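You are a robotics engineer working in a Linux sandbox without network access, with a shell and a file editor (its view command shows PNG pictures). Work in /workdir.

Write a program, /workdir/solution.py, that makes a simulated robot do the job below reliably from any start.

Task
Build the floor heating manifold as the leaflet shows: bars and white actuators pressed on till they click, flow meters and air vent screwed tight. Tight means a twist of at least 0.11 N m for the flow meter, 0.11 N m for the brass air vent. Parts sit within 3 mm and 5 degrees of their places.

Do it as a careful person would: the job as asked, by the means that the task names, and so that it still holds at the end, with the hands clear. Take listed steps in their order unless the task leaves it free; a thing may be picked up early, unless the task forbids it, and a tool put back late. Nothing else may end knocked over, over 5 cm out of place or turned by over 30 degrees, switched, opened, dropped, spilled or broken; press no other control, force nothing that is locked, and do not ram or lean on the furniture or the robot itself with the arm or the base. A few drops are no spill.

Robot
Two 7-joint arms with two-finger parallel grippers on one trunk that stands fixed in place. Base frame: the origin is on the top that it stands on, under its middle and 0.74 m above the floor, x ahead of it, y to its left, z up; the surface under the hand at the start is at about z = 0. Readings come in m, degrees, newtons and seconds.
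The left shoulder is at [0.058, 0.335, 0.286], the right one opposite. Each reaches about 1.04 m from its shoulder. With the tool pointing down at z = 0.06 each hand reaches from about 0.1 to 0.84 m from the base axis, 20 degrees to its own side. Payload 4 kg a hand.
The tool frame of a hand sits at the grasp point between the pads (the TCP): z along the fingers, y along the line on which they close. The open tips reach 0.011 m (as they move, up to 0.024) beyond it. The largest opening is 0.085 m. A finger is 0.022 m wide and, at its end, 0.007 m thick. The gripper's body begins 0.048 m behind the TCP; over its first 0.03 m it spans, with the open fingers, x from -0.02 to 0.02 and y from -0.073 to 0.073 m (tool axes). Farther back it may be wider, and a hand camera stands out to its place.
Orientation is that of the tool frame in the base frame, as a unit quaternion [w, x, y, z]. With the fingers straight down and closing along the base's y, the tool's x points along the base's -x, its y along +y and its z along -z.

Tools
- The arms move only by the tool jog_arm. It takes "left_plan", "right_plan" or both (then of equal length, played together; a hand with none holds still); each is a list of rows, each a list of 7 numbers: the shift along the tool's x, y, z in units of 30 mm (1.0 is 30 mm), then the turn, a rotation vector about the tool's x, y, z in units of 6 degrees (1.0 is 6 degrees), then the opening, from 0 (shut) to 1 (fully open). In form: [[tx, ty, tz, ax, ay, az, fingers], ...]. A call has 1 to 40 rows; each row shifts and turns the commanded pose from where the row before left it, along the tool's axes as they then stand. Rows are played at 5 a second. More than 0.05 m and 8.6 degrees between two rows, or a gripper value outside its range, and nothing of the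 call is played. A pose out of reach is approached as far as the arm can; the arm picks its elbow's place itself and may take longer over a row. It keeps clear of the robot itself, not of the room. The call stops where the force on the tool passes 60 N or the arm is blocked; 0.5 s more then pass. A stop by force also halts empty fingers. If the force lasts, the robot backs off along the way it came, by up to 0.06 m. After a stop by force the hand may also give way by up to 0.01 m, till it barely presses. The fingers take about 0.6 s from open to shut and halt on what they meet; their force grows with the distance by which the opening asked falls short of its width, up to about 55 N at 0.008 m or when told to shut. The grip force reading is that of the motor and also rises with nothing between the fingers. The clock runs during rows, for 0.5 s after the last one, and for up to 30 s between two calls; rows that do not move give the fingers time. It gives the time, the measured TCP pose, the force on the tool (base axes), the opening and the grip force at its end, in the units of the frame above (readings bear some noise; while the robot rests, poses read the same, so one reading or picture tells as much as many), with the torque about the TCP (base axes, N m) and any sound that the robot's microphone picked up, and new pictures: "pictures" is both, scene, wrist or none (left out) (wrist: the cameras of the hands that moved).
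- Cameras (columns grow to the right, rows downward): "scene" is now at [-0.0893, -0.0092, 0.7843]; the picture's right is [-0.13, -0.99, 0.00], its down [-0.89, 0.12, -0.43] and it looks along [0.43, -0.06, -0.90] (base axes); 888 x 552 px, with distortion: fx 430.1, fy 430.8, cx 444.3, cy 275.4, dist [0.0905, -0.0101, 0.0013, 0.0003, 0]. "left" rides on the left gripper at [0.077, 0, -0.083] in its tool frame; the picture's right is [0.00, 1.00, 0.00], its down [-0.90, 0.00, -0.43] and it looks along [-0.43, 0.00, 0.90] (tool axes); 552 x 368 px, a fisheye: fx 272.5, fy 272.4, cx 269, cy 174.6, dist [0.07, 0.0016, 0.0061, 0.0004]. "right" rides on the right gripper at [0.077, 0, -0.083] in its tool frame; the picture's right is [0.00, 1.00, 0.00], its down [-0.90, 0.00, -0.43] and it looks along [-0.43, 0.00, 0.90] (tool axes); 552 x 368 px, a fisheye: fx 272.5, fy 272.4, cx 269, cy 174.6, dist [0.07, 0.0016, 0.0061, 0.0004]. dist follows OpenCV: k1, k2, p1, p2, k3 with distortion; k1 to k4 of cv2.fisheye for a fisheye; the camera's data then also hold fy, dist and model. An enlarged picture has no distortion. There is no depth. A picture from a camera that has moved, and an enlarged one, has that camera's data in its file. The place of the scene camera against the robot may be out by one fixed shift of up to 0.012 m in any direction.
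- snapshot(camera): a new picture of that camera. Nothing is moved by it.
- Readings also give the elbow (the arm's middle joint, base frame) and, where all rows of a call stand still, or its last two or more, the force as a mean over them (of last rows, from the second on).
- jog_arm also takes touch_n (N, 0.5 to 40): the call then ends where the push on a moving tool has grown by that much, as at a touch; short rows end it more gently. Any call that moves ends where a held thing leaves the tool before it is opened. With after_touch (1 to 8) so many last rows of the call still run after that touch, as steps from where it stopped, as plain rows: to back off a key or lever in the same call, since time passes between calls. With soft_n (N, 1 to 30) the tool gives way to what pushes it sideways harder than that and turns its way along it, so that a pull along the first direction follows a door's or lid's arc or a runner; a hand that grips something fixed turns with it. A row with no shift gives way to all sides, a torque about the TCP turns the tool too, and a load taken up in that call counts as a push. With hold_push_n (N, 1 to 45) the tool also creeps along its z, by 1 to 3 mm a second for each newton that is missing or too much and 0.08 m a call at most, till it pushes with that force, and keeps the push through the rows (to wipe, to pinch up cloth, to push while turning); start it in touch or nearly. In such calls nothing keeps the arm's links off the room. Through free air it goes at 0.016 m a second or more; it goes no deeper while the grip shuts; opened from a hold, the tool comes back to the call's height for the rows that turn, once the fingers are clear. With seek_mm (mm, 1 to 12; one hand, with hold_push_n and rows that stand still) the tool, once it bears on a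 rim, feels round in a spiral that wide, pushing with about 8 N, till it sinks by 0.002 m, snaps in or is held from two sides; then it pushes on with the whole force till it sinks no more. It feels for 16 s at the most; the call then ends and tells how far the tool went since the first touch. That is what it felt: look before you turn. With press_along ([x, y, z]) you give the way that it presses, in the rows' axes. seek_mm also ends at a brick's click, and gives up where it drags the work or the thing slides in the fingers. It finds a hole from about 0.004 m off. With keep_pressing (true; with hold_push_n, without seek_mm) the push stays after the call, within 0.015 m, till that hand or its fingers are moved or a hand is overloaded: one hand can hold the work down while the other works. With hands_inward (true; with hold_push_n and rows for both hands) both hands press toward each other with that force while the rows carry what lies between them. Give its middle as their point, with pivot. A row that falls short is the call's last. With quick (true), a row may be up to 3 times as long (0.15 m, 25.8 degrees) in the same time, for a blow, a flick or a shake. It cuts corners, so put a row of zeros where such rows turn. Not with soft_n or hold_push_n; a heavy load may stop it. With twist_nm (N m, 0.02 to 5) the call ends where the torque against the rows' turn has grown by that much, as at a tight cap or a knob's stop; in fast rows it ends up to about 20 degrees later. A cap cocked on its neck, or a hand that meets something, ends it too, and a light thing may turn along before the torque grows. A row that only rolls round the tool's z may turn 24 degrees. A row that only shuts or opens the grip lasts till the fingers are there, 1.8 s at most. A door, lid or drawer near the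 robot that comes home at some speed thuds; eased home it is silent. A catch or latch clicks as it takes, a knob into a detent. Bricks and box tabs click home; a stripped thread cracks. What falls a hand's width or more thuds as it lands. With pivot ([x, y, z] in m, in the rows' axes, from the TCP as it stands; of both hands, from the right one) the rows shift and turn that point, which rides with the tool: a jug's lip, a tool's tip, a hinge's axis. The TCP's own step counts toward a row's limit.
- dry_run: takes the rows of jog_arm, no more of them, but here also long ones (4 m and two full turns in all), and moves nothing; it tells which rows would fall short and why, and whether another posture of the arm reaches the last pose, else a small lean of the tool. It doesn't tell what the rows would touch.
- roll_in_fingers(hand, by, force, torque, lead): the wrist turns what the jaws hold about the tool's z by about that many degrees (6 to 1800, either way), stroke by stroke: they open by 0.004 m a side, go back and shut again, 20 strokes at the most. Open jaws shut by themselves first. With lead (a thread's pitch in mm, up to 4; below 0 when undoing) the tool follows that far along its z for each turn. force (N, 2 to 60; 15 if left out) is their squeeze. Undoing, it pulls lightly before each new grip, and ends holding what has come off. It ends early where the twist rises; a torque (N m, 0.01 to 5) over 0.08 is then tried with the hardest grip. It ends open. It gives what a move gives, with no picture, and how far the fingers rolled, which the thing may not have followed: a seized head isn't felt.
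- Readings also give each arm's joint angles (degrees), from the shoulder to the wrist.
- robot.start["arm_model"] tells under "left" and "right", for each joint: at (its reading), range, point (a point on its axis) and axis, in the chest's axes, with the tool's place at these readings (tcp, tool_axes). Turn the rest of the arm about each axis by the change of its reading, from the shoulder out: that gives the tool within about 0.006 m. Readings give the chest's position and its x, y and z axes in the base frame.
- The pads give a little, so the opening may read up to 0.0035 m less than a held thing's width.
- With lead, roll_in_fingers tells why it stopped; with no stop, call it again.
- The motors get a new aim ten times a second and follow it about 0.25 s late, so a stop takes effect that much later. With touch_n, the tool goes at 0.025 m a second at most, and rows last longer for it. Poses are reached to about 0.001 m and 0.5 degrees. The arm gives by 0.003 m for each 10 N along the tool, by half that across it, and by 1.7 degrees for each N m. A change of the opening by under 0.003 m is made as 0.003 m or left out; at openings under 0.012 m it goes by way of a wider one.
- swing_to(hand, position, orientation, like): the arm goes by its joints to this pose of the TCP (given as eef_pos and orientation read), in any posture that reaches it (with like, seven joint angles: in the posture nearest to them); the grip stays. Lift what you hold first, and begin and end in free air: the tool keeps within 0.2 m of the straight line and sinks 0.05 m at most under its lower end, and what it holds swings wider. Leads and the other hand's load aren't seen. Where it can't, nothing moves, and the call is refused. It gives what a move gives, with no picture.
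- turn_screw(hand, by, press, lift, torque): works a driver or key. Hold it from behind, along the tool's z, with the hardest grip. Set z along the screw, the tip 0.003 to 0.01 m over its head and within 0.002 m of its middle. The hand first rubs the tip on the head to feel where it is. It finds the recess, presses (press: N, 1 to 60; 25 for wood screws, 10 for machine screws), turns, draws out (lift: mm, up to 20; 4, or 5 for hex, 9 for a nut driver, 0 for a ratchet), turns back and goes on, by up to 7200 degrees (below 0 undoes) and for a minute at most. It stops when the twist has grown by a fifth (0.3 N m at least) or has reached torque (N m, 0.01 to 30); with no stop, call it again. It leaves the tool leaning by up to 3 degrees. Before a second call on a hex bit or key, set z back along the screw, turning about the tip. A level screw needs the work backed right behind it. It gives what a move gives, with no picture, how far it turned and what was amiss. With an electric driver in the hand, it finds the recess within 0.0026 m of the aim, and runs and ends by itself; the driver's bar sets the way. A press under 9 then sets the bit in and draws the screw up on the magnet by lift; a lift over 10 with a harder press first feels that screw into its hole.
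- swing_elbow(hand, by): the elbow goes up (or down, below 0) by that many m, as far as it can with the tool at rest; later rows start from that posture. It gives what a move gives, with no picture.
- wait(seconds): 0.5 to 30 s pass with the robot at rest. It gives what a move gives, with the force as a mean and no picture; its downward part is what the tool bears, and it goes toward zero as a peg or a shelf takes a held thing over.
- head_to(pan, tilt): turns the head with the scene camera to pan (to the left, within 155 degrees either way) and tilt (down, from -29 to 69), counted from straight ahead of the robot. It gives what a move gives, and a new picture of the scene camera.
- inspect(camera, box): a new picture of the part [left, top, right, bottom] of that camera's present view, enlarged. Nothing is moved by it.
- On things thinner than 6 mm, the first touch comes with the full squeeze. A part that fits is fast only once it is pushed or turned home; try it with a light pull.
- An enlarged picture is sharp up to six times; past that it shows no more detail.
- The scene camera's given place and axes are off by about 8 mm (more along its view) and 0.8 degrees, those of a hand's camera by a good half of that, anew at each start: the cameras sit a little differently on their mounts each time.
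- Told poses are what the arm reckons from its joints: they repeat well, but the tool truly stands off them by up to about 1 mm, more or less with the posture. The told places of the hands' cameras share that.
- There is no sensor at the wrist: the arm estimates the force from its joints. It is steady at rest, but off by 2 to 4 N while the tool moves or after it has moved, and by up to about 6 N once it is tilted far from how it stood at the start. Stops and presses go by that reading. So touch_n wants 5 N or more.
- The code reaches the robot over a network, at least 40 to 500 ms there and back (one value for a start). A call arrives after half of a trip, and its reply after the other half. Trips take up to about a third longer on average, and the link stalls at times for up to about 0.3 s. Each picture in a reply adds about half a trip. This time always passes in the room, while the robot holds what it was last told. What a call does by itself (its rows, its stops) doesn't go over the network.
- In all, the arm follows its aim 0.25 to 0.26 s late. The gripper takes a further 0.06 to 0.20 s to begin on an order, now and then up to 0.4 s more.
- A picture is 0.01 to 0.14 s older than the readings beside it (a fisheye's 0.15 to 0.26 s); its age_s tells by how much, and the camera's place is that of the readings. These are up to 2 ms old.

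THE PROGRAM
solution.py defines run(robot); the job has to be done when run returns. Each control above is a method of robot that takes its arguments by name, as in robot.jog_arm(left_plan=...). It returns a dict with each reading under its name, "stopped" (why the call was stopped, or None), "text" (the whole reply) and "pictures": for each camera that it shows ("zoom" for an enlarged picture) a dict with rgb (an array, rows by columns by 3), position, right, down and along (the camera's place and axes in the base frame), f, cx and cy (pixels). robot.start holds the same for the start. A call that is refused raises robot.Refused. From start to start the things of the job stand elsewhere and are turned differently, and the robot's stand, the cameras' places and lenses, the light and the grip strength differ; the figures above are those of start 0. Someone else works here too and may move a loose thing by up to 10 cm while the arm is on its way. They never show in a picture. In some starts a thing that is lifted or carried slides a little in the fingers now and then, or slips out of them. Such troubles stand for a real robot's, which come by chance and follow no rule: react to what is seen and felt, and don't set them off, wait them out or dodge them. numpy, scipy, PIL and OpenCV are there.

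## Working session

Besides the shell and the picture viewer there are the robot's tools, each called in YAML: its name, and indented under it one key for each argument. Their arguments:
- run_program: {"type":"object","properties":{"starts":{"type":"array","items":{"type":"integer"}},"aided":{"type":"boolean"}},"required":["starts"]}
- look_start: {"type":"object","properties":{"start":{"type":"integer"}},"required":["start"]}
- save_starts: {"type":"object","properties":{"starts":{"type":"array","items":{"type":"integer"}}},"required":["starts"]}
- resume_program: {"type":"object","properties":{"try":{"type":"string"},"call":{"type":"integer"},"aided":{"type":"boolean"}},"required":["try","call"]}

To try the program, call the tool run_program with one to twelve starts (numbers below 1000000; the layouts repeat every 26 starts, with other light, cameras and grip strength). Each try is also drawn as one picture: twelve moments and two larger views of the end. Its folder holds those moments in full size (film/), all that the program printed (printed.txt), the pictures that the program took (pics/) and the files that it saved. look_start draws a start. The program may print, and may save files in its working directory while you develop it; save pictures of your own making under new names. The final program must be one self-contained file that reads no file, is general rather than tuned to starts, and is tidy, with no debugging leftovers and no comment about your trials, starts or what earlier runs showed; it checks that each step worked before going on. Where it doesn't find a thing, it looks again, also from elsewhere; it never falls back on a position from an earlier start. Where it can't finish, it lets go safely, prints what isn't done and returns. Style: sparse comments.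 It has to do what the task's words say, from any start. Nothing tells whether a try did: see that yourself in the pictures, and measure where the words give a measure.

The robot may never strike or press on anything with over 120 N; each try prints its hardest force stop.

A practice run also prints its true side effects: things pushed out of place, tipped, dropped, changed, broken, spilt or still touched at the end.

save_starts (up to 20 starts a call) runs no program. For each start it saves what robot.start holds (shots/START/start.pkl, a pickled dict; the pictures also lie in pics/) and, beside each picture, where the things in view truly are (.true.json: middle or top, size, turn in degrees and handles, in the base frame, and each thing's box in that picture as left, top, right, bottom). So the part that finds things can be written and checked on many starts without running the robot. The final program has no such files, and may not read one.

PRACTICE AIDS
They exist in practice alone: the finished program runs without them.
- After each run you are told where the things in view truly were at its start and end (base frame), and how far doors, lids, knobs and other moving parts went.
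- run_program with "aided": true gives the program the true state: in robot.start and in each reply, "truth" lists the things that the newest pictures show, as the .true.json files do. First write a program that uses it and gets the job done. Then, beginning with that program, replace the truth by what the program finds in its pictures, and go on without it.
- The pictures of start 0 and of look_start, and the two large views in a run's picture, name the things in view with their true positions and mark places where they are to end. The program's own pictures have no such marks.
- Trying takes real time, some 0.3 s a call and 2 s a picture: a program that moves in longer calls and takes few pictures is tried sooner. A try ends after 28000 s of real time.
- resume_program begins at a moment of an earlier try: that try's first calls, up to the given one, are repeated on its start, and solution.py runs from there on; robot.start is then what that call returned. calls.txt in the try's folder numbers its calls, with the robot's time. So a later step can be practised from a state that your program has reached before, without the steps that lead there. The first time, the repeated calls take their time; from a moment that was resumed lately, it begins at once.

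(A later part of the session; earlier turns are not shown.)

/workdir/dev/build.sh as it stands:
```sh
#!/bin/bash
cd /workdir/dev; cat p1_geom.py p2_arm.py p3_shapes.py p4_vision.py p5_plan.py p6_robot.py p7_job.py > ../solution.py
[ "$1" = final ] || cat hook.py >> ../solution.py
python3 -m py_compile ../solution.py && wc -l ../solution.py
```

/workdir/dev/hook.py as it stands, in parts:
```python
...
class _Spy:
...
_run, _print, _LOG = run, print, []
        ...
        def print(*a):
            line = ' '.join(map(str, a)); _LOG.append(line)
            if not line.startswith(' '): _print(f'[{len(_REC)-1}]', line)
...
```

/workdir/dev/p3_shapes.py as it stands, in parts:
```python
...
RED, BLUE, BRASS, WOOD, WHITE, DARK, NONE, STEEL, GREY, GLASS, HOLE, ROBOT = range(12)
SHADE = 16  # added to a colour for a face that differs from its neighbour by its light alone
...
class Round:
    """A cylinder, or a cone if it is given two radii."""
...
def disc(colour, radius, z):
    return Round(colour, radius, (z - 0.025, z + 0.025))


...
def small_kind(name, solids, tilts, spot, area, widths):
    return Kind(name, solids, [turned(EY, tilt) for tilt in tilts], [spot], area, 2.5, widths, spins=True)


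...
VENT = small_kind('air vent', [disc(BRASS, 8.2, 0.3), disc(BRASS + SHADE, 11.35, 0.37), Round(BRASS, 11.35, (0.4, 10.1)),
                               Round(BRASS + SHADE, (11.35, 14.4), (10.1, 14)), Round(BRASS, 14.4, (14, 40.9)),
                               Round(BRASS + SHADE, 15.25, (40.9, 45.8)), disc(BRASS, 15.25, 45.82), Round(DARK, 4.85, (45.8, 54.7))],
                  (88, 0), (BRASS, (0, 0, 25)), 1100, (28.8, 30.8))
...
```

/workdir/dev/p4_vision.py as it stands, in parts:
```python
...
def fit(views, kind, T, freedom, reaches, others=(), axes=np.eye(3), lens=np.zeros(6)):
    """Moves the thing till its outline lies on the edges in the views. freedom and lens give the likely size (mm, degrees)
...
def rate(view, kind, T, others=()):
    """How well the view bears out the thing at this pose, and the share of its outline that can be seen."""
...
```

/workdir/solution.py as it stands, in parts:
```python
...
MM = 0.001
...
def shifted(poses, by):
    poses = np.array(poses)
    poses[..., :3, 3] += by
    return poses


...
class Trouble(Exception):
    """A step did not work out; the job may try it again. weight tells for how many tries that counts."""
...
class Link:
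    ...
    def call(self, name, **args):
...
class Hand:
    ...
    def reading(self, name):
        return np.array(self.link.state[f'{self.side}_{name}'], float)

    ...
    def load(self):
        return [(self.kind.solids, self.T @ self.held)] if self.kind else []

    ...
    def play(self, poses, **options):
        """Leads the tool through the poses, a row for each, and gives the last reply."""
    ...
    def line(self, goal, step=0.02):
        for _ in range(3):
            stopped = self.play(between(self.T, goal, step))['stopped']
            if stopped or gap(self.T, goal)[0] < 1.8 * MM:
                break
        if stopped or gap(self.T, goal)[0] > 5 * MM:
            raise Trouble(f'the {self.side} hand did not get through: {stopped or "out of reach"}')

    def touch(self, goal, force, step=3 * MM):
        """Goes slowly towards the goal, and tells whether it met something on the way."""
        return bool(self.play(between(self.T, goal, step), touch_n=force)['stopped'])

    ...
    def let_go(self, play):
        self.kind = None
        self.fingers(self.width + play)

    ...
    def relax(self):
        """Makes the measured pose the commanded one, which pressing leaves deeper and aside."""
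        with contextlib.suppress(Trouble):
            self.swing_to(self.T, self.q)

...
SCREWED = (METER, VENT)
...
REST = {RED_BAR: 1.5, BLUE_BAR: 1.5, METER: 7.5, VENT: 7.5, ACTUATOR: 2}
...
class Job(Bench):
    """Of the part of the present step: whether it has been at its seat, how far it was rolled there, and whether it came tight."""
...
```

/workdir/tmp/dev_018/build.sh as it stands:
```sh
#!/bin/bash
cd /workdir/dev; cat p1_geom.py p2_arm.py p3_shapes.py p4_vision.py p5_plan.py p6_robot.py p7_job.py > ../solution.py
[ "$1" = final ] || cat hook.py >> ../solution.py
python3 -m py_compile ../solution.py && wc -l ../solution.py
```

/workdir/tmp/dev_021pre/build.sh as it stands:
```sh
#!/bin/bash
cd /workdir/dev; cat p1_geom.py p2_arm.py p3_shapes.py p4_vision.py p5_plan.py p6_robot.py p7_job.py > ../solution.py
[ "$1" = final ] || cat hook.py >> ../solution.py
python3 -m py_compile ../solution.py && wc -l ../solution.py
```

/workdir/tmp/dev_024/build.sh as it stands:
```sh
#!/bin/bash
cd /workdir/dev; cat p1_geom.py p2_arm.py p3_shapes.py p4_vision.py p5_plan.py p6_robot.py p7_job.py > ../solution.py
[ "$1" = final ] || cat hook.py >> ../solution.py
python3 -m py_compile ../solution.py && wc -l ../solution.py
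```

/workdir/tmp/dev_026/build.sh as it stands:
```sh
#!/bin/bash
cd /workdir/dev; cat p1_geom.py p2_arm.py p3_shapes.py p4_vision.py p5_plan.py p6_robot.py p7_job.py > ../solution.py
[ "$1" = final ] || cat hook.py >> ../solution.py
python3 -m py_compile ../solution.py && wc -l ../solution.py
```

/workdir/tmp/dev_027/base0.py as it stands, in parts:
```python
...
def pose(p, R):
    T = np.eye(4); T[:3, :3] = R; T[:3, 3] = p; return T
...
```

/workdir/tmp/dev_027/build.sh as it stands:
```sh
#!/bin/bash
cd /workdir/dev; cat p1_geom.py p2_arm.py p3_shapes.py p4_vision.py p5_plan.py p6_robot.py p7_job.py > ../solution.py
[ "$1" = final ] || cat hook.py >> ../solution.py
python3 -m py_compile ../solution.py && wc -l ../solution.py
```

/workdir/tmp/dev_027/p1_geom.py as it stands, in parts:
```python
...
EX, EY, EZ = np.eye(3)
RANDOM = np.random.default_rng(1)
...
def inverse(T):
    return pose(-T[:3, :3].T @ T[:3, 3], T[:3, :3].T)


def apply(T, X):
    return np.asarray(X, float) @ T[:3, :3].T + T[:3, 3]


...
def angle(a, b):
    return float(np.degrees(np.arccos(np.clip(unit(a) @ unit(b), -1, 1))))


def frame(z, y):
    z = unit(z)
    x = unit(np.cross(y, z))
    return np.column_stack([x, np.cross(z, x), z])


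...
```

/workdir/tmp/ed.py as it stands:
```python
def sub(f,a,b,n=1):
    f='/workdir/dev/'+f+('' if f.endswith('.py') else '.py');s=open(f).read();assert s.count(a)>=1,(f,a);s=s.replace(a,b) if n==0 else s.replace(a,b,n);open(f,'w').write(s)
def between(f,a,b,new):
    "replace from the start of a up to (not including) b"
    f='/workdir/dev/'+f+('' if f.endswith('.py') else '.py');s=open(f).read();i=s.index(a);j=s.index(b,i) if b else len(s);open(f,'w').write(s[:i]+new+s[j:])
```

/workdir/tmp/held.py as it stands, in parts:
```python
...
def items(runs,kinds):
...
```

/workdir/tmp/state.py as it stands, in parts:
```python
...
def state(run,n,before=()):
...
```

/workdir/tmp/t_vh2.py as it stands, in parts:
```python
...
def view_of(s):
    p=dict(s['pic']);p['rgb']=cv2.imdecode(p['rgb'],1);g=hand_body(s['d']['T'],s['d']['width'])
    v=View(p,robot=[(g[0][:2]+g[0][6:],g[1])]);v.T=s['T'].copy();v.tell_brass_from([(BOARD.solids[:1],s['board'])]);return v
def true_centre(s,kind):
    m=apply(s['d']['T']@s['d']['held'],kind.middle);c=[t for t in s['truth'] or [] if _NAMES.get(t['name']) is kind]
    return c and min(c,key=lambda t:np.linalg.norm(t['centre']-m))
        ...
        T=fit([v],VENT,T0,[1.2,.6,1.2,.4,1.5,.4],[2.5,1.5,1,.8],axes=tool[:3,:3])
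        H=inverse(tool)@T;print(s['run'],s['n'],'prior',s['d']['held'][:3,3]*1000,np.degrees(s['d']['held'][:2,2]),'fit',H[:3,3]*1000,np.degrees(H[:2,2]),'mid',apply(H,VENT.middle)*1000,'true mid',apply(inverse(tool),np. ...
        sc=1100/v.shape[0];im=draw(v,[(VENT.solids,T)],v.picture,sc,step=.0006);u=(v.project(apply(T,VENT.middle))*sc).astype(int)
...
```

View /workdir/tmp/m.png

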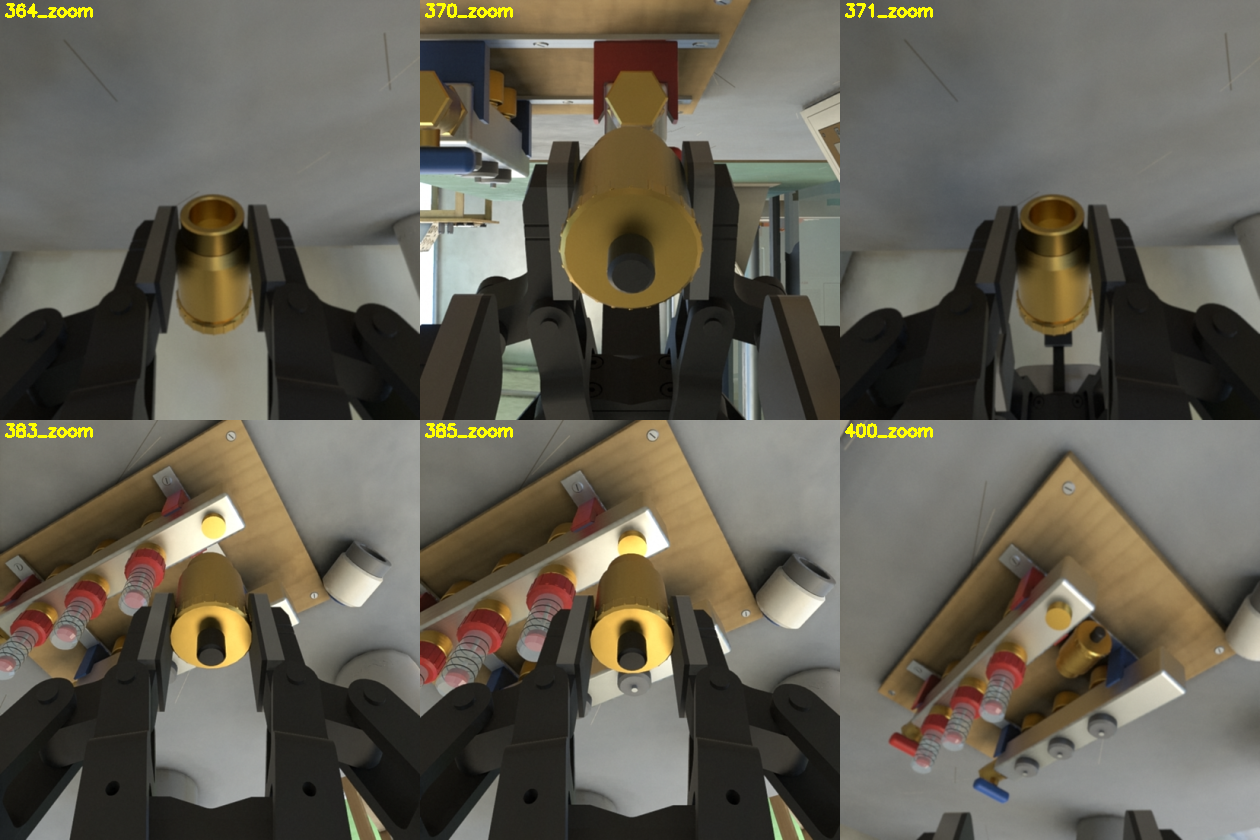

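```bash
cd /workdir; export OPENBLAS_NUM_THREADS=1; sed -i "s/angle(-tool\[:3,2\],EZ).round(1)/round(angle(-tool[:3,2],EZ),1)/" tmp/t_vh2.py; python3 tmp/t_vh2.py 1 10
```

```text
026_start1004 486 prior [-5.9 -0.1 49.3] [16.   0.4] fit [-5.2 -0.1 48.7] [15.7  0.4] mid [ 2.2  0.1 22.2] true mid [-9.9 -0.2 30. ] 125 16.2
026_start1013 328 prior [-0.7  0.  55.3] [-2. -0.] fit [-1.2  0.  55.9] [-2. -0.] mid [-2.3 -0.  28.4] true mid [-0.9  0.4 25.9] 1 1.8
026_start1018 313 prior [-0.6 -0.  52.5] [0.1 0. ] fit [-0.9  0.  52.7] [ 0.2 -0. ] mid [-1.  -0.  25.2] true mid [ 0.3 -0.3 25.2] 1 0.1
029_start5006 363 prior [-0.  -0.  52.1] [0. 0.] fit [-0.9  0.5 55. ] [-1.4 -0.6] mid [-1.8  0.2 27.5] true mid [ 0.6  0.6 25.8] 1 0.2
029_start5017 423 prior [-1.1 -0.8 54.5] [0.4 0.4] fit [-1.1 -0.8 54.7] [0.2 0.5] mid [-1.2 -0.5 27.2] true mid [-1.2  0.2 26.3] 1 0.6
029_start5035 337 prior [-0.7 -0.1 54. ] [-2.   0.2] fit [-1.1 -0.1 54.3] [-1.8  0.2] mid [-2.1 -0.  26.8] true mid [-0.5  0.1 24.5] 1 1.6
```

View /workdir/tmp/m.png

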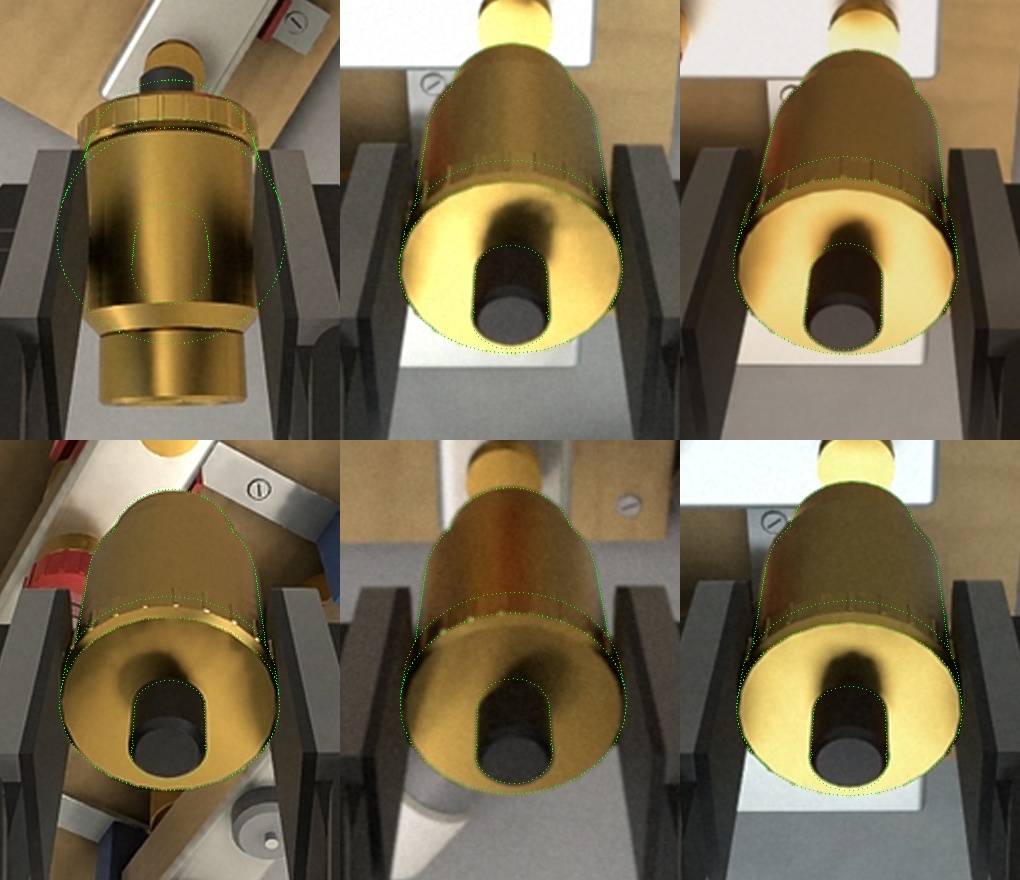

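```bash
cd /workdir; export OPENBLAS_NUM_THREADS=1; cat > tmp/t_vh3.py <<'E'
exec(open('/workdir/tmp/t_vh2.py').read().split("if __name__")[0])
D=[]
for s in S:
    if s['kind']=='air vent' and s['truth']:
        t=true_centre(s,VENT);tool=s['d']['T'];m=apply(inverse(tool),np.array(t['centre']))
        if t['tilt']<4 and abs(m[0])<.002 and angle(-tool[:3,2],EZ)<3.5: D.append((s,view_of(s),m,t))
print(len(D))
def model(R=15.25,rt=14.4,z0=40.9,zc=45.0,z1=45.8,cap=4.85,capt=4.85,zt=54.7,body=14.4,foot=11.35):
    return small_kind('air vent',[disc(BRASS, 8.2, 0.3), disc(BRASS + SHADE, foot, 0.37), Round(BRASS, foot, (0.4, 10.1)),
      Round(BRASS + SHADE, (foot, body), (10.1, 14)), Round(BRASS, body, (14, z0)),Round(BRASS + SHADE, R, (z0, zc)),*([Round(BRASS+SHADE,(R,rt),(zc,z1))] if z1>zc else []), disc(BRASS, rt, z1+.02),
      *([Round(DARK, cap, (z1, zt))] if cap==capt else [Round(DARK, cap, (z1, zt-(cap-capt))),Round(DARK,(cap,capt),(zt-(cap-capt),zt))])],(88, 0), (BRASS, (0, 0, 25)), 1100, (28.8, 30.8))
def test(name,K):
    E=[]
    for s,v,m,t in D:
        tool=s['d']['T'];T=tool@pose([0,0,.0525],frame(-EZ,EY))
        T=fit([v],K,T,[4,.7,4,.5,4,.5],[4,3,2,1.2,.8],axes=tool[:3,:3])
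        T=fit([v],K,T,[1.2,.6,1.2,.4,1.5,.4],[2.5,1.5,1,.8],axes=tool[:3,:3])
        H=inverse(tool)@T;E.append([*((apply(H,[0,0,.0275])-m)*1000),np.degrees(H[0,2]),H[0,3]*1000,rate(v,K,T)[0]*100])
    E=np.array(E);print(f'{name:28}','mid err xyz, tilt, px, score: mean',E.mean(0),'sd',E.std(0),'max',np.abs(E[:,:5]).max(0),flush=True)
if __name__=='__main__':
    test('old',VENT)
    for k in (dict(),dict(rt=14.6,zc=45.15),dict(rt=14.2,zc=44.8),dict(capt=4.3),dict(R=15.0),dict(R=15.0,rt=14.2),dict(R=15,rt=14.3,z0=41,zc=45.3,z1=46,zt=55,capt=4.3),dict(R=15,rt=14.0,z0=41,zc=45,z1=46,zt=55,capt=4.3)): test(str(k),model(**k))
E
timeout 560 python3 tmp/t_vh3.py
```

```text
Traceback (most recent call last):
  File "/workdir/tmp/t_vh3.py", line 1, in <module>
    exec(open('/workdir/tmp/t_vh2.py').read().split("if __name__")[0])
    ~~~~^^^^^^^^^^^^^^^^^^^^^^^^^^^^^^^^^^^^^^^^^^^^^^^^^^^^^^^^^^^^^^
  File "<string>", line 1
    exec(open('/workdir/tmp/t_ups.py').read().split("
                                                    ^
SyntaxError: unterminated string literal (detected at line 1)
```

```bash
cd /workdir; export OPENBLAS_NUM_THREADS=1; sed -i '1s/.*/exec(open("\/workdir\/tmp\/t_vh2.py").read().split("\\nif __name__")[0])/' tmp/t_vh3.py; timeout 560 python3 tmp/t_vh3.py
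```

```text
59
old                          mid err xyz, tilt, px, score: mean [-1.1  0.1  1.3 -1.2 -0.8 75.5] sd [1.1 0.6 1.  1.5 0.8 7.8] max [2.9 1.8 3.2 4.5 2.5]
{}                           mid err xyz, tilt, px, score: mean [ 0.5  0.1 -1.2 -0.   0.3 73.7] sd [0.8 0.6 0.6 1.  0.8 8.3] max [3.1 1.9 2.6 2.6 3.1]
{'rt': 14.6, 'zc': 45.15}    mid err xyz, tilt, px, score: mean [ 0.2  0.1 -0.6 -0.3  0.  76.8] sd [1.  0.6 0.7 1.1 0.8 8.4] max [2.7 1.9 2.7 3.  2.8]
{'rt': 14.2, 'zc': 44.8}     mid err xyz, tilt, px, score: mean [ 1.   0.1 -1.9  0.3  0.6 71.5] sd [0.8 0.6 0.5 0.9 0.8 8.4] max [3.5 1.9 3.  2.5 3.4]
{'capt': 4.3}                mid err xyz, tilt, px, score: mean [ 0.3  0.1 -0.9 -0.2  0.2 76.9] sd [0.6 0.6 0.5 0.9 0.8 8.2] max [2.3 1.9 2.3 2.8 3.1]
{'R': 15.0}                  mid err xyz, tilt, px, score: mean [ 0.6  0.1 -1.3  0.   0.3 76.4] sd [0.8 0.6 0.6 1.  0.7 8.4] max [3.1 1.9 2.9 2.5 3.1]
{'R': 15.0, 'rt': 14.2}      mid err xyz, tilt, px, score: mean [ 1.   0.1 -1.9  0.4  0.6 73.5] sd [0.8 0.6 0.5 0.9 0.8 8.5] max [3.5 1.9 3.1 2.4 3.4]
{'R': 15, 'rt': 14.3, 'z0': 41, 'zc': 45.3, 'z1': 46, 'zt': 55, 'capt': 4.3} mid err xyz, tilt, px, score: mean [ 0.5  0.1 -1.1  0.1  0.2 78. ] sd [0.6 0.6 0.5 0.7 0.8 8.1] max [2.5 1.9 2.5 2.3 3.1]
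{'R': 15, 'rt': 14.0, 'z0': 41, 'zc': 45, 'z1': 46, 'zt': 55, 'capt': 4.3} mid err xyz, tilt, px, score: mean [ 1.3  0.1 -2.2  0.7  0.7 74.2] sd [0.6 0.6 0.4 0.9 0.7 7.8] max [2.8 1.8 3.4 3.  3.6]
```

```bash
cd /workdir; export OPENBLAS_NUM_THREADS=1; cat > tmp/t_vh4.py <<'E'
exec(open("/workdir/tmp/t_vh3.py").read().split("\nif __name__")[0])
b=dict(z0=41,z1=46,zt=55)
for k in (dict(R=15,rt=14.5,zc=45.5,capt=4.3),dict(R=15.15,rt=14.55,zc=45.4,capt=4.3),dict(R=15.15,rt=14.65,zc=45.5,capt=4.3),dict(R=15,rt=14.5,zc=45.5,capt=4.5,cap=5),dict(R=15,rt=14.5,zc=45.5,capt=4.4,cap=4.9,body=14.5),dict(R=15.1,rt=14.6,zc=45.5,capt=4.4,cap=4.9,body=14.5,foot=11.5),dict(R=15.1,rt=14.6,zc=45.5,capt=4.2,cap=4.8),dict(R=15.1,rt=14.6,zc=45.5,capt=4.85,cap=4.85)): test(str(k),model(**b,**k))
E
timeout 560 python3 tmp/t_vh4.py
```

```text
59
{'R': 15, 'rt': 14.5, 'zc': 45.5, 'capt': 4.3} mid err xyz, tilt, px, score: mean [ 0.1  0.1 -0.4 -0.2 -0.1 78.3] sd [0.7 0.6 0.5 0.9 0.8 8.1] max [2.1 1.9 1.8 2.6 2.8]
{'R': 15.15, 'rt': 14.55, 'zc': 45.4, 'capt': 4.3} mid err xyz, tilt, px, score: mean [-0.   0.1 -0.3 -0.3 -0.1 78.3] sd [0.7 0.6 0.5 0.8 0.8 8.1] max [1.9 1.9 1.8 2.8 2.7]
{'R': 15.15, 'rt': 14.65, 'zc': 45.5, 'capt': 4.3} mid err xyz, tilt, px, score: mean [-0.2  0.1 -0.  -0.4 -0.2 78.4] sd [0.9 0.6 0.7 1.  0.8 8.1] max [2.4 1.9 2.3 3.  2.6]
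{'R': 15, 'rt': 14.5, 'zc': 45.5, 'capt': 4.5, 'cap': 5} mid err xyz, tilt, px, score: mean [ 0.1  0.1 -0.5 -0.2 -0.1 78. ] sd [0.8 0.6 0.6 0.9 0.8 7.7] max [2.7 1.9 1.9 2.7 2.8]
{'R': 15, 'rt': 14.5, 'zc': 45.5, 'capt': 4.4, 'cap': 4.9, 'body': 14.5} mid err xyz, tilt, px, score: mean [ 0.   0.1 -0.4 -0.2 -0.1 78.4] sd [0.7 0.6 0.5 0.9 0.8 7.9] max [2.  1.9 1.8 2.6 2.8]
{'R': 15.1, 'rt': 14.6, 'zc': 45.5, 'capt': 4.4, 'cap': 4.9, 'body': 14.5, 'foot': 11.5} mid err xyz, tilt, px, score: mean [-0.3  0.1  0.  -0.2 -0.5 78.2] sd [0.8 0.6 0.7 1.  0.8 8. ] max [2.3 1.9 2.2 2.7 2.4]
{'R': 15.1, 'rt': 14.6, 'zc': 45.5, 'capt': 4.2, 'cap': 4.8} mid err xyz, tilt, px, score: mean [-0.1  0.1 -0.2 -0.4 -0.2 78.4] sd [0.8 0.6 0.6 0.9 0.8 8.2] max [2.5 1.9 1.8 2.9 2.7]
{'R': 15.1, 'rt': 14.6, 'zc': 45.5, 'capt': 4.85, 'cap': 4.85} mid err xyz, tilt, px, score: mean [ 0.   0.1 -0.3 -0.2 -0.1 77.2] sd [1.  0.6 0.7 1.1 0.8 8.5] max [2.6 1.9 2.4 2.9 2.7]
```

```bash
cd /workdir; sed -n 180,189p runs/038_start1050/calls.txt | tr '\n' '|'; export OPENBLAS_NUM_THREADS=1; python3 - <<'E'
import sys; sys.path.insert(0,'tmp')
from ed import sub
sub('p3_shapes', """Round(BRASS, 14.4, (14, 40.9)),
                               Round(BRASS + SHADE, 15.25, (40.9, 45.8)), disc(BRASS, 15.25, 45.82), Round(DARK, 4.85, (45.8, 54.7))],
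""", """Round(BRASS, 14.4, (14, 41)),
                               Round(BRASS + SHADE, 15.1, (41, 45.45)), Round(BRASS + SHADE, (15.1, 14.55), (45.45, 46)),
                               disc(BRASS, 14.55, 46.02), Round(DARK, 4.85, (46, 54.45)), Round(DARK, (4.85, 4.3), (54.45, 55))],
""")
E
cat > tmp/probe3.py <<'E'

def run(robot):
    rec = pickle.load(open('/workdir/runs/032_start1037/rec.pkl', 'rb'))[0]
    st = dict(rec[0][2]); st['pictures'] = {c: {**p, 'rgb': cv2.imdecode(p['rgb'], 1)} for c, p in st['pictures'].items()}
    now = robot.start
    class R:
        start, Refused = st, robot.Refused
        def __getattr__(s, n): return getattr(robot, n)
    job = Job(R()); job.link.state.update(now)
    h = min(job.hands, key=lambda h: h.T[2, 3]); h.opening = 0
    def show(name):
        r = job.link.call('snapshot', camera=h.side)
        t = min(r['truth'], key=lambda t: np.linalg.norm(np.array(t['centre']) - h.T[:3, 3]))
        _print(name, h.T[:3, 3] * 1000, h.reading('wrist_force'), h.width, t['name'], t['centre'], t['tilt'], job.link.state.get('heard'))
    show('start'); h.relax(); show('relaxed')
    start = h.T
    for up in (3, 5, 7):
        h.play(between(h.T, shifted(h.T, up * MM * EZ), 1.5 * MM)); show(f'up {up}')
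        h.relax(); show('relaxed')
E
dev/build.sh; cat tmp/probe3.py >> solution.py
```

```text
180 442.8 s inspect|181 444.0 s jog_arm|182 444.1 s inspect|183 445.5 s jog_arm|184 447.4 s jog_arm|185 452.0 s jog_arm|186 452.8 s swing_to|187 453.8 s jog_arm|188 458.3 s jog_arm|189 507.2 s roll_in_fingers|2156 ../solution.py
```

resume_program:
  try: "038_start1050"
  call: 344
  aided: true

```text
start 1050: the program ran to its end; ended at 1040 s after 15 calls; force stops 0; side effects: mf vent is still touched; picture: runs/041_start1050/film.png
truly, at the start (base frame, m): red manifold bar middle [0.369, 0.151, 0.018], turned 101.0 degrees; blue manifold bar middle [0.422, -0.566, 0.018], turned -52.0 degrees; flow meter middle [0.193, 0.071, 0.012], turned 37.0 degrees; valve actuator middle [0.082, -0.521, 0.02], turned -143.0 degrees; flow meter middle [0.555, 0.139, 0.012], turned 74.0 degrees; valve actuator middle [0.22, -0.352, 0.02], turned -57.0 degrees; flow meter middle [0.144, 0.159, 0.012], turned -114.0 degrees; valve actuator middle [0.182, -0.627, 0.02], turned -83.0 degrees; brass air vent middle [0.28, 0.167, 0.015], turned -71.0 degrees; manifold leaflet middle [0.603, -0.155, 0.133], turned -97.0 degrees
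truly, at the end (base frame, m): red manifold bar middle [0.342, -0.171, 0.052], turned -90.0 degrees; blue manifold bar middle [0.248, -0.171, 0.052], turned -90.0 degrees; flow meter middle [0.342, -0.125, 0.095], turned -56.0 degrees; valve actuator middle [0.082, -0.521, 0.02], turned -143.0 degrees; flow meter middle [0.342, -0.175, 0.095], turned -174.0 degrees; valve actuator middle [0.22, -0.352, 0.02], turned -57.0 degrees; flow meter middle [0.342, -0.225, 0.095], turned 105.0 degrees; valve actuator middle [0.182, -0.627, 0.02], turned -83.0 degrees; brass air vent middle [0.338, -0.279, 0.116], turned 4.0 degrees; manifold leaflet middle [0.603, -0.155, 0.133], turned -97.0 degrees
start [ 337.2 -279.5  127.2] [-2.1  0.4  6.8] 0.0304 brass air vent [0.338, -0.279, 0.102] 1 None
relaxed [ 337.2 -279.5  127.2] [-1.4 -0.3  0.7] 0.0304 brass air vent [0.338, -0.279, 0.102] 1 None
up 3 [ 337.3 -279.6  130. ] [-0.2  0.2 -1.4] 0.0304 brass air vent [0.338, -0.28, 0.104] 1 None
relaxed [ 337.1 -279.8  130.1] [ 0.  -0.3 -0.4] 0.0304 brass air vent [0.338, -0.28, 0.105] 1 None
up 5 [ 337.2 -279.9  134.3] [-0.4 -0.1 -1.2] 0.0304 brass air vent [0.338, -0.28, 0.109] 1 None
relaxed [ 337.4 -279.7  133.9] [-0.4  0.7 -1.2] 0.0304 brass air vent [0.338, -0.279, 0.109] 1 None
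up 7 [ 337.3 -279.8  141.7] [-1.  -0.3 -1.6] 0.0304 brass air vent [0.338, -0.279, 0.116] 1 None
relaxed [ 337.3 -279.8  141.4] [-1.2 -0.7 -1. ] 0.0304 brass air vent [0.338, -0.279, 0.116] 1 None
```

resume_program:
  try: "038_start1050"
  call: 185
  aided: true

```text
start 1050: the program ran to its end; ended at 460 s after 15 calls; force stops 0; side effects: mf meter0 is still touched; picture: runs/042_start1050/film.png
truly, at the start (base frame, m): red manifold bar middle [0.369, 0.151, 0.018], turned 101.0 degrees; blue manifold bar middle [0.422, -0.566, 0.018], turned -52.0 degrees; flow meter middle [0.193, 0.071, 0.012], turned 37.0 degrees; valve actuator middle [0.082, -0.521, 0.02], turned -143.0 degrees; flow meter middle [0.555, 0.139, 0.012], turned 74.0 degrees; valve actuator middle [0.22, -0.352, 0.02], turned -57.0 degrees; flow meter middle [0.144, 0.159, 0.012], turned -114.0 degrees; valve actuator middle [0.182, -0.627, 0.02], turned -83.0 degrees; brass air vent middle [0.28, 0.167, 0.015], turned -71.0 degrees; manifold leaflet middle [0.603, -0.155, 0.133], turned -97.0 degrees
truly, at the end (base frame, m): red manifold bar middle [0.342, -0.171, 0.052], turned -90.0 degrees; blue manifold bar middle [0.248, -0.171, 0.052], turned -90.0 degrees; flow meter middle [0.342, -0.125, 0.101], turned -19.0 degrees; valve actuator middle [0.082, -0.521, 0.02], turned -143.0 degrees; flow meter middle [0.555, 0.139, 0.012], turned 74.0 degrees; valve actuator middle [0.22, -0.352, 0.02], turned -57.0 degrees; flow meter middle [0.144, 0.159, 0.012], turned -114.0 degrees; brass air vent middle [0.28, 0.167, 0.015], turned -71.0 degrees; manifold leaflet middle [0.603, -0.155, 0.133], turned -97.0 degrees
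start [ 342.1 -125.9  125.7] [-1.3  3.5  9. ] 0.0161 flow meter [0.342, -0.125, 0.101] 0 None
relaxed [ 342.1 -125.9  125.7] [0.1 1.  0. ] 0.0161 flow meter [0.342, -0.125, 0.101] 0 None
up 3 [ 342.  -125.9  125.7] [ 0.8 -0.7 -7.7] 0.0161 flow meter [0.342, -0.125, 0.101] 0 None
relaxed [ 342.1 -125.9  125.7] [-0.4  1.6 -1.9] 0.0161 flow meter [0.342, -0.125, 0.101] 0 None
up 5 [ 342.  -125.9  125.7] [  0.9  -1.5 -12.3] 0.0161 flow meter [0.342, -0.125, 0.101] 0 None
relaxed [ 342.1 -125.9  125.7] [-0.2  1.5 -2.4] 0.0161 flow meter [0.342, -0.125, 0.101] 0 None
up 7 [ 342.1 -125.9  125.7] [  1.6  -2.6 -15.8] 0.0161 flow meter [0.342, -0.125, 0.101] 0 None
relaxed [ 342.1 -125.9  125.7] [-0.1  1.5 -2.4] 0.0161 flow meter [0.342, -0.125, 0.101] 0 None
```

```bash
cd /workdir; cp tmp/final_038 solution.py
```

```text
(no output)
```

```bash
cd /workdir; export OPENBLAS_NUM_THREADS=1; cat > tmp/t_sink.py <<'E'
import pickle,glob,numpy as np
np.set_printoptions(suppress=True,precision=1,linewidth=200)
R=[]
for f in sorted(glob.glob('/workdir/runs/0[23][02469]_*/rec.pkl')):
    if f.split('/')[-2][:3] not in ('024','026','029','030','032'): continue
    rec=pickle.load(open(f,'rb'));rec=rec[0] if isinstance(rec,tuple) else rec
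    for i,(n,k,r) in enumerate(rec):
        if n=='jog_arm' and k.get('hold_push_n')==8 and not isinstance(r,str):
            side='left' if 'left_plan' in k else 'right'
            a,b=rec[i-1][2],r;rolled=0;j=i+1
            while j<len(rec) and rec[j][0] not in('inspect','snapshot'):
                if rec[j][0]=='roll_in_fingers' and not isinstance(rec[j][2],str): rolled+=np.copysign(rec[j][2]['fingers rolled'],rec[j][1]['by'])
                j+=1
            d=(np.array(b[side+'_eef_pos'])-a[side+'_eef_pos'])*1000
            R.append((f.split('/')[-2],i,b[side+'_grip_width']*1000,-d[2],np.linalg.norm(d[:2]),rolled,np.linalg.norm(b[side+'_wrist_force'][:2]),b['stopped']))
    del rec
for name,sel in (('meter',lambda w:w<27),('vent',lambda w:w>=27)):
    A=np.array([r[2:7] for r in R if sel(r[2])],float)
    print(name,len(A))
    for c,l in enumerate(('width','sink','side','rolled','Fxy')): print('  ',l,np.percentile(A[:,c],[0,2,10,50,90,98,100]))
    for r in R:
        if sel(r[2]) and (r[3]<.35 or r[7] or abs(r[5]-np.median(A[:,3]))>110): print('    ',r[0],r[1],np.array(r[2:7]),r[7] and r[7][:50])
E
timeout 560 python3 tmp/t_sink.py
```

```text
meter 133
   width [15.5 15.5 15.6 15.9 16.1 16.1 16.1]
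   sink [-0.1  0.4  0.5  0.7  0.9  1.1  2.1]
   side [ 0.   0.1  0.3  1.   2.3  5.6 13.3]
   rolled [   0.  1082.  1094.4 1111.  1116.  1120.4 1124. ]
   Fxy [0.3 0.7 1.5 3.6 5.8 7.3 8.1]
     026_start1019 304 [16.1 -0.1  0.9  0.   3.2] None
     030_start1031 285 [  15.9    0.3    1.1 1112.     4.3] None
vent 43
   width [29.9 29.9 30.  30.7 30.8 30.9 30.9]
   sink [-0.1  0.2  0.5  0.8  0.9  1.4  1.4]
   side [0.1 0.1 0.3 1.9 4.  5.8 6.2]
   rolled [1081.  1081.8 1096.  1107.  1207.4 1255.  1255. ]
   Fxy [ 0.3  0.3  1.5  3.5  6.9  9.1 12. ]
     026_start1012 389 [  30.8   -0.1    6.2 1255.     3.2] None
     026_start1016 316 [  30.8    0.3    0.7 1081.     3.1] None
     029_start5008 364 [  30.     0.8    3.7 1229.     8.3] None
     030_start1022 393 [  30.4    1.4    5.7 1250.     2.2] None
     030_start1027 371 [  30.4    0.5    3.6 1255.     2.6] None
     032_start1038 339 [  30.7    1.4    3.3 1254.     1.7] None
```

```bash
cd /workdir; export OPENBLAS_NUM_THREADS=1; python3 - <<'E'
import sys; sys.path.insert(0,'tmp')
from ed import sub
sub('p7_job', '''        """Gives the held part its first turn about its own axis, then sets the open hand true over it."""
''', '''        """Gives the held part its first turn about its own axis, tries it with a light pull, and sets the open hand true over it."""
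''')
sub('p7_job', '''        true = pose([*target[:2, 3], hand.T[2, 3] + 2 * MM], frame(-EZ, start[:3, 1]))
        hand.let_go(9 * MM)
        hand.line(true)
''', '''        height = hand.T[2, 3]
        hand.play([shifted(hand.T, 3 * MM * EZ)])
        if hand.T[2, 3] > height + 1.2 * MM:
            raise Trouble(f'the thread of the {hand.kind.name} has not caught')
        hand.relax()
        hand.let_go(9 * MM)
        hand.line(pose([*target[:2, 3], height + 2 * MM], frame(-EZ, start[:3, 1])))
''')
sub('p7_job', '''        hand.line(shifted(target, (REST[kind] + 8) * MM * EZ) @ inverse(hand.held), 0.01)
        hand.touch(shifted(target, (REST[kind] - 7) * MM * EZ) @ inverse(hand.held), 8)
''', '''        # After a failure, a thread is tried a little to one side.
        aside = 0.4 * self.attempt * (kind in SCREWED) * RANDOM.uniform(-1, 1, 2)
        G = shifted(target, np.append(aside, REST[kind]) * MM) @ inverse(hand.held)
        hand.line(shifted(G, 8 * MM * EZ), 0.01)
        hand.touch(shifted(G, -7 * MM * EZ), 8)
''')
E
grep -n "def shifted" -A4 dev/p1_geom.py
cat > tmp/probe4.py <<'E'

_refit1 = Job.refit_board
def _refit2(s, view, others=()):
    T = _refit1(s, view, others)
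    if others and ((len(s.fitted) == 2 and s.attempt == 0) or (len(s.fitted) == 5 and s.attempt < 2)):
        return shifted(T, np.array([0.003, 0.003, 0]))
    return T
Job.refit_board = _refit2
E
dev/build.sh; timeout 500 python3 dev/fake.py 4 2>&1 | grep -hv takes | tail -5; cat tmp/probe4.py >> solution.py
```

```text
2163 ../solution.py
PROBLEM air vent: the thread of the flow meter has not caught
PROBLEM air vent: the thread of the flow meter has not caught
PROBLEM air vent: the thread of the air vent has not caught
FAILED
  calls 442 swing s 287 time 87 carry n 113 [ 96. 153. 166. 175.]
```

run_program:
  starts: [1050,1037]
  aided: true

```text
start 1050: the program ran to its end; ended at 1562 s after 604 calls; force stops 0; side effects: none; picture: runs/043_start1050/film.png
truly, at the start (base frame, m): red manifold bar middle [0.369, 0.151, 0.018], turned 101.0 degrees; blue manifold bar middle [0.422, -0.566, 0.018], turned -52.0 degrees; flow meter middle [0.193, 0.071, 0.012], turned 37.0 degrees; valve actuator middle [0.082, -0.521, 0.02], turned -143.0 degrees; flow meter middle [0.555, 0.139, 0.012], turned 74.0 degrees; valve actuator middle [0.22, -0.352, 0.02], turned -57.0 degrees; flow meter middle [0.144, 0.159, 0.012], turned -114.0 degrees; valve actuator middle [0.182, -0.627, 0.02], turned -83.0 degrees; brass air vent middle [0.28, 0.167, 0.015], turned -71.0 degrees; manifold leaflet middle [0.603, -0.155, 0.133], turned -97.0 degrees
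truly, at the end (base frame, m): red manifold bar middle [0.342, -0.171, 0.052], turned -90.0 degrees; blue manifold bar middle [0.248, -0.171, 0.052], turned -90.0 degrees; flow meter middle [0.342, -0.125, 0.095], turned -109.0 degrees; valve actuator middle [0.248, -0.175, 0.092], turned -132.0 degrees; flow meter middle [0.342, -0.175, 0.095], turned -174.0 degrees; valve actuator middle [0.248, -0.125, 0.092], turned 60.0 degrees; flow meter middle [0.342, -0.225, 0.095], turned 51.0 degrees; valve actuator middle [0.248, -0.225, 0.092], turned 94.0 degrees; brass air vent middle [0.342, -0.277, 0.094], turned -50.0 degrees
[102] blue bar: the blue bar slipped out of the fingers
[479] actuator: the actuator slipped out of the fingers
[604] The manifold is built.
[604] calls 604 cpu 231 wall 1830

start 1037: the program ran to its end; ended at 1689 s after 616 calls; force stops 0; side effects: none; picture: runs/043_start1037/film.png
truly, at the start (base frame, m): red manifold bar middle [0.418, 0.185, 0.018], turned 25.0 degrees; blue manifold bar middle [0.4, -0.586, 0.018], turned 165.0 degrees; flow meter middle [0.129, 0.172, 0.012], turned 36.0 degrees; valve actuator middle [0.319, -0.383, 0.02], turned -21.0 degrees; flow meter middle [0.338, 0.009, 0.012], turned 63.0 degrees; valve actuator middle [0.169, -0.371, 0.02], turned -115.0 degrees; flow meter middle [0.183, 0.068, 0.011], turned -158.0 degrees; valve actuator middle [0.063, -0.483, 0.02], turned 33.0 degrees; brass air vent middle [0.205, 0.123, 0.015], turned 133.0 degrees; manifold leaflet middle [0.528, -0.218, 0.133], turned -93.0 degrees
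truly, at the end (base frame, m): red manifold bar middle [0.292, -0.171, 0.052], turned -90.0 degrees; blue manifold bar middle [0.198, -0.171, 0.052], turned -90.0 degrees; flow meter middle [0.292, -0.125, 0.095], turned -87.0 degrees; valve actuator middle [0.198, -0.125, 0.092], turned 61.0 degrees; flow meter middle [0.292, -0.175, 0.095], turned 157.0 degrees; valve actuator middle [0.198, -0.175, 0.092], turned -132.0 degrees; flow meter middle [0.292, -0.225, 0.095], turned -138.0 degrees; valve actuator middle [0.198, -0.225, 0.092], turned 150.0 degrees; brass air vent middle [0.292, -0.277, 0.094], turned -21.0 degrees
[199] flow meter: the thread of the flow meter has not caught
[616] The manifold is built.
[616] calls 616 cpu 238 wall 1984
```

```bash
cd /workdir; cp tmp/final_038 solution.py; for r in runs/043_*; do echo $r; grep -h "set_on\|start_thread\|DONE\|thread" $r/log.txt | cut -c1-150 | sed 's/ q \[.*//' | sed -n 5,34p; done; grep -n "def jog_arm" -A22 dev/fake.py
```

```text
runs/043_start1037
  [196] 487s cpu 1.4 set_on left over seat [ 0.2 -0.1  6.6] F [0.5 0.4 1.7]
  [199] start_thread FAILED the thread of the flow meter has not caught
  [199] build FAILED the thread of the flow meter has not caught
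flow meter: the thread of the flow meter has not caught
  [208] 506s cpu 1.0 set_on left over seat [-0.3  0.7  4.8] F [ 0.3 -0.2  1.6]
  [214] 519s cpu 0.0 start_thread [-0.3  0.1 62.1]
  [218] 621s cpu 2.5 build ======== flow meter DONE rolled 1109.0
  [259] 701s cpu 4.2 set_on right over seat [ 0.6 -0.1  5.4] F [-0.2  0.   0.5]
  [265] 714s cpu 0.0 start_thread [ 0.6 -0.5 60.5]
  [269] 809s cpu 13.5 build ======== flow meter DONE rolled 1103.0
  [311] 890s cpu 1.1 set_on right over seat [-0.1 -0.4  5.5] F [-2.6 -0.4  1.5]
  [317] 903s cpu 0.0 start_thread [-0.6 -1.2 61.2]
  [321] 998s cpu 9.6 build ======== flow meter DONE rolled 1097.0
  [367] 1098s cpu 1.9 set_on left over seat [0.3 0.7 7.9] F [1.2 0.4 1.6]
  [373] 1112s cpu 0.0 start_thread [ 0.   0.3 61. ]
  [377] 1210s cpu 12.3 build ======== air vent DONE rolled 1141.0
  [432] 1316s cpu 1.4 set_on left over seat [0.1 0.3 1.4] F [ 0.2 -0.8  1.5]
  [436] 1323s cpu 12.6 build ======== actuator DONE rolled 0
  [498] 1437s cpu 1.1 set_on left over seat [-0.2  0.2  1.1] F [ 1.8 -0.5  2.3]
  [502] 1443s cpu 17.6 build ======== actuator DONE rolled 0
  [610] 1677s cpu 5.9 set_on left over seat [-0.  -0.4  1.2] F [-0.2 -0.1  1.7]
  [614] 1684s cpu 48.6 build ======== actuator DONE rolled 0
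runs/043_start1050
  [199] 442s cpu 1.5 set_on left over seat [0.5 0.4 7.8] F [-0.6  1.8  0.6]
  [205] 455s cpu 0.0 start_thread [-0.3  0.1 61.3]
  [209] 557s cpu 10.9 build ======== flow meter DONE rolled 1155.0
  [248] 623s cpu 2.0 set_on right over seat [-0.1 -0.6  5.5] F [-0.6  1.2  3. ]
  [254] 636s cpu 0.0 start_thread [-0.5  0.2 60.8]
  [258] 737s cpu 11.0 build ======== flow meter DONE rolled 1111.0
  [304] 828s cpu 5.9 set_on left over seat [-0.   0.   8.2] F [-0.6 -0.2  0.4]
  [311] 843s cpu 0.0 start_thread [ 0.8  0.1 61.2]
  [315] 936s cpu 15.5 build ======== flow meter DONE rolled 1136.0
  [362] 1020s cpu 3.7 set_on left over seat [ 0.4 -0.9  7.1] F [-0.5  1.9  8.6]
  [368] 1032s cpu 0.0 start_thread [-0.6  0.6 61.2]
  [372] 1139s cpu 13.7 build ======== air vent DONE rolled 1113.0
  [442] 1292s cpu 1.2 set_on right over seat [-1.5 -0.7  1.7] F [-1.   1.2  1.5]
  [446] 1298s cpu 42.5 build ======== actuator DONE rolled 0
  [479] set_on FAILED the actuator slipped out of the fingers
  [540] 1462s cpu 1.1 set_on left over seat [-0.  -0.4  1.3] F [-1.2  0.3  1.9]
  [544] 1468s cpu 12.2 build ======== actuator DONE rolled 0
  [598] 1550s cpu 2.0 set_on left over seat [ 0.6 -0.3  0.9] F [-1.9 -1.3  0.3]
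  [602] 1556s cpu 12.5 build ======== actuator DONE rolled 0
23:    def jog_arm(s,left_plan=None,right_plan=None,**o):
24-        h='left' if left_plan else 'right';rows=left_plan or right_plan;a=s.arm[h];q=np.array([s.st[h+'_joint angles']],float);T=a.fk(q[0]);stop=None
25-        for r in rows:
26-            assert np.linalg.norm(r[:3])*.03<=.05 and np.linalg.norm(r[3:6])*6<=8.6 and 0<=r[6]<=1,r
27-            T=T@pose(np.array(r[:3])*.03,rotation(np.radians(np.array(r[3:6])*6)));q,ok=a.track(q,T)
28-            if a.room(q)[0]<0: print('      JOINT LIMIT',h,q.round());stop='limit';break
29-        s.put(h,q[0]);s.st[h+'_wrist_force']=[0,0,0];g=rows[-1][6]*.085
30-        if g>0 or s.expect: s.st[h+'_grip_width']=g or s.expect;s.expect=0
31-        return s.reply(heard='snap' if o.get('hold_push_n') else None,stopped=stop)
32-    def roll_in_fingers(s,**k): return s.reply(**{'fingers rolled':abs(k['by']),'stopped':'torque asked for'})
33-def layout(i):
34-    F,th,e=pickle.load(open(f'/workdir/tmp/lay{i}.pkl','rb'));L=[]
35-    for t in th:
36-        k=NAMES.get(t['name'])
37-        if k:
38-            T=turned(EZ,t['yaw']+180*(k in(VENT,ACTUATOR)))@k.rests[(0 if t['tilt']>40 else -1)]
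39-            m=apply(T,k.middle if k.spins else [-.005,0,.001]);T=pose([*(t['centre']-m)[:2],0])@T;L.append(Thing(k,T,1,True))
40-    t=([t for t in th if 'leaf' in t['name']]+[dict(centre=[.58,e-.625,0],yaw=-90)])[0];lf=pose([*t['centre'][:2],0],turn(EZ,t['yaw']+90))@pose([-.0965,0,0])
41-    B=[T for n,T in F if n=='board'][0];d=[];w=[]
42-    for n,T in F:
43-        k=[k for k in PARTS if k.name==n]
44-        if k:
45-            m=apply(T,k[0].middle);x=min((t.middle-m for t in L if t.kind is k[0]),key=np.linalg.norm)
```

```bash
cd /workdir; dev/build.sh final; cp solution.py tmp/final_044; diff tmp/final_038 solution.py | cut -c1-170
```

```text
2056 ../solution.py
363,364c363,365
<                                Round(BRASS + SHADE, (11.35, 14.4), (10.1, 14)), Round(BRASS, 14.4, (14, 40.9)),
<                                Round(BRASS + SHADE, 15.25, (40.9, 45.8)), disc(BRASS, 15.25, 45.82), Round(DARK, 4.85, (45.8, 54.7))],
---
>                                Round(BRASS + SHADE, (11.35, 14.4), (10.1, 14)), Round(BRASS, 14.4, (14, 41)),
>                                Round(BRASS + SHADE, 15.1, (41, 45.45)), Round(BRASS + SHADE, (15.1, 14.55), (45.45, 46)),
>                                disc(BRASS, 14.55, 46.02), Round(DARK, 4.85, (46, 54.45)), Round(DARK, (4.85, 4.3), (54.45, 55))],
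1884,1885c1885,1889
<         hand.line(shifted(target, (REST[kind] + 8) * MM * EZ) @ inverse(hand.held), 0.01)
<         hand.touch(shifted(target, (REST[kind] - 7) * MM * EZ) @ inverse(hand.held), 8)
---
>         # After a failure, a thread is tried a little to one side.
>         aside = 0.4 * self.attempt * (kind in SCREWED) * RANDOM.uniform(-1, 1, 2)
>         G = shifted(target, np.append(aside, REST[kind]) * MM) @ inverse(hand.held)
>         hand.line(shifted(G, 8 * MM * EZ), 0.01)
>         hand.touch(shifted(G, -7 * MM * EZ), 8)
1931c1935
<         """Gives the held part its first turn about its own axis, then sets the open hand true over it."""
---
>         """Gives the held part its first turn about its own axis, tries it with a light pull, and sets the open hand true over it."""
1936c1940,1944
<         true = pose([*target[:2, 3], hand.T[2, 3] + 2 * MM], frame(-EZ, start[:3, 1]))
---
>         height = hand.T[2, 3]
>         hand.play([shifted(hand.T, 3 * MM * EZ)])
>         if hand.T[2, 3] > height + 1.2 * MM:
>             raise Trouble(f'the thread of the {hand.kind.name} has not caught')
>         hand.relax()
1938c1946
<         hand.line(true)
---
>         hand.line(pose([*target[:2, 3], height + 2 * MM], frame(-EZ, start[:3, 1])))
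```

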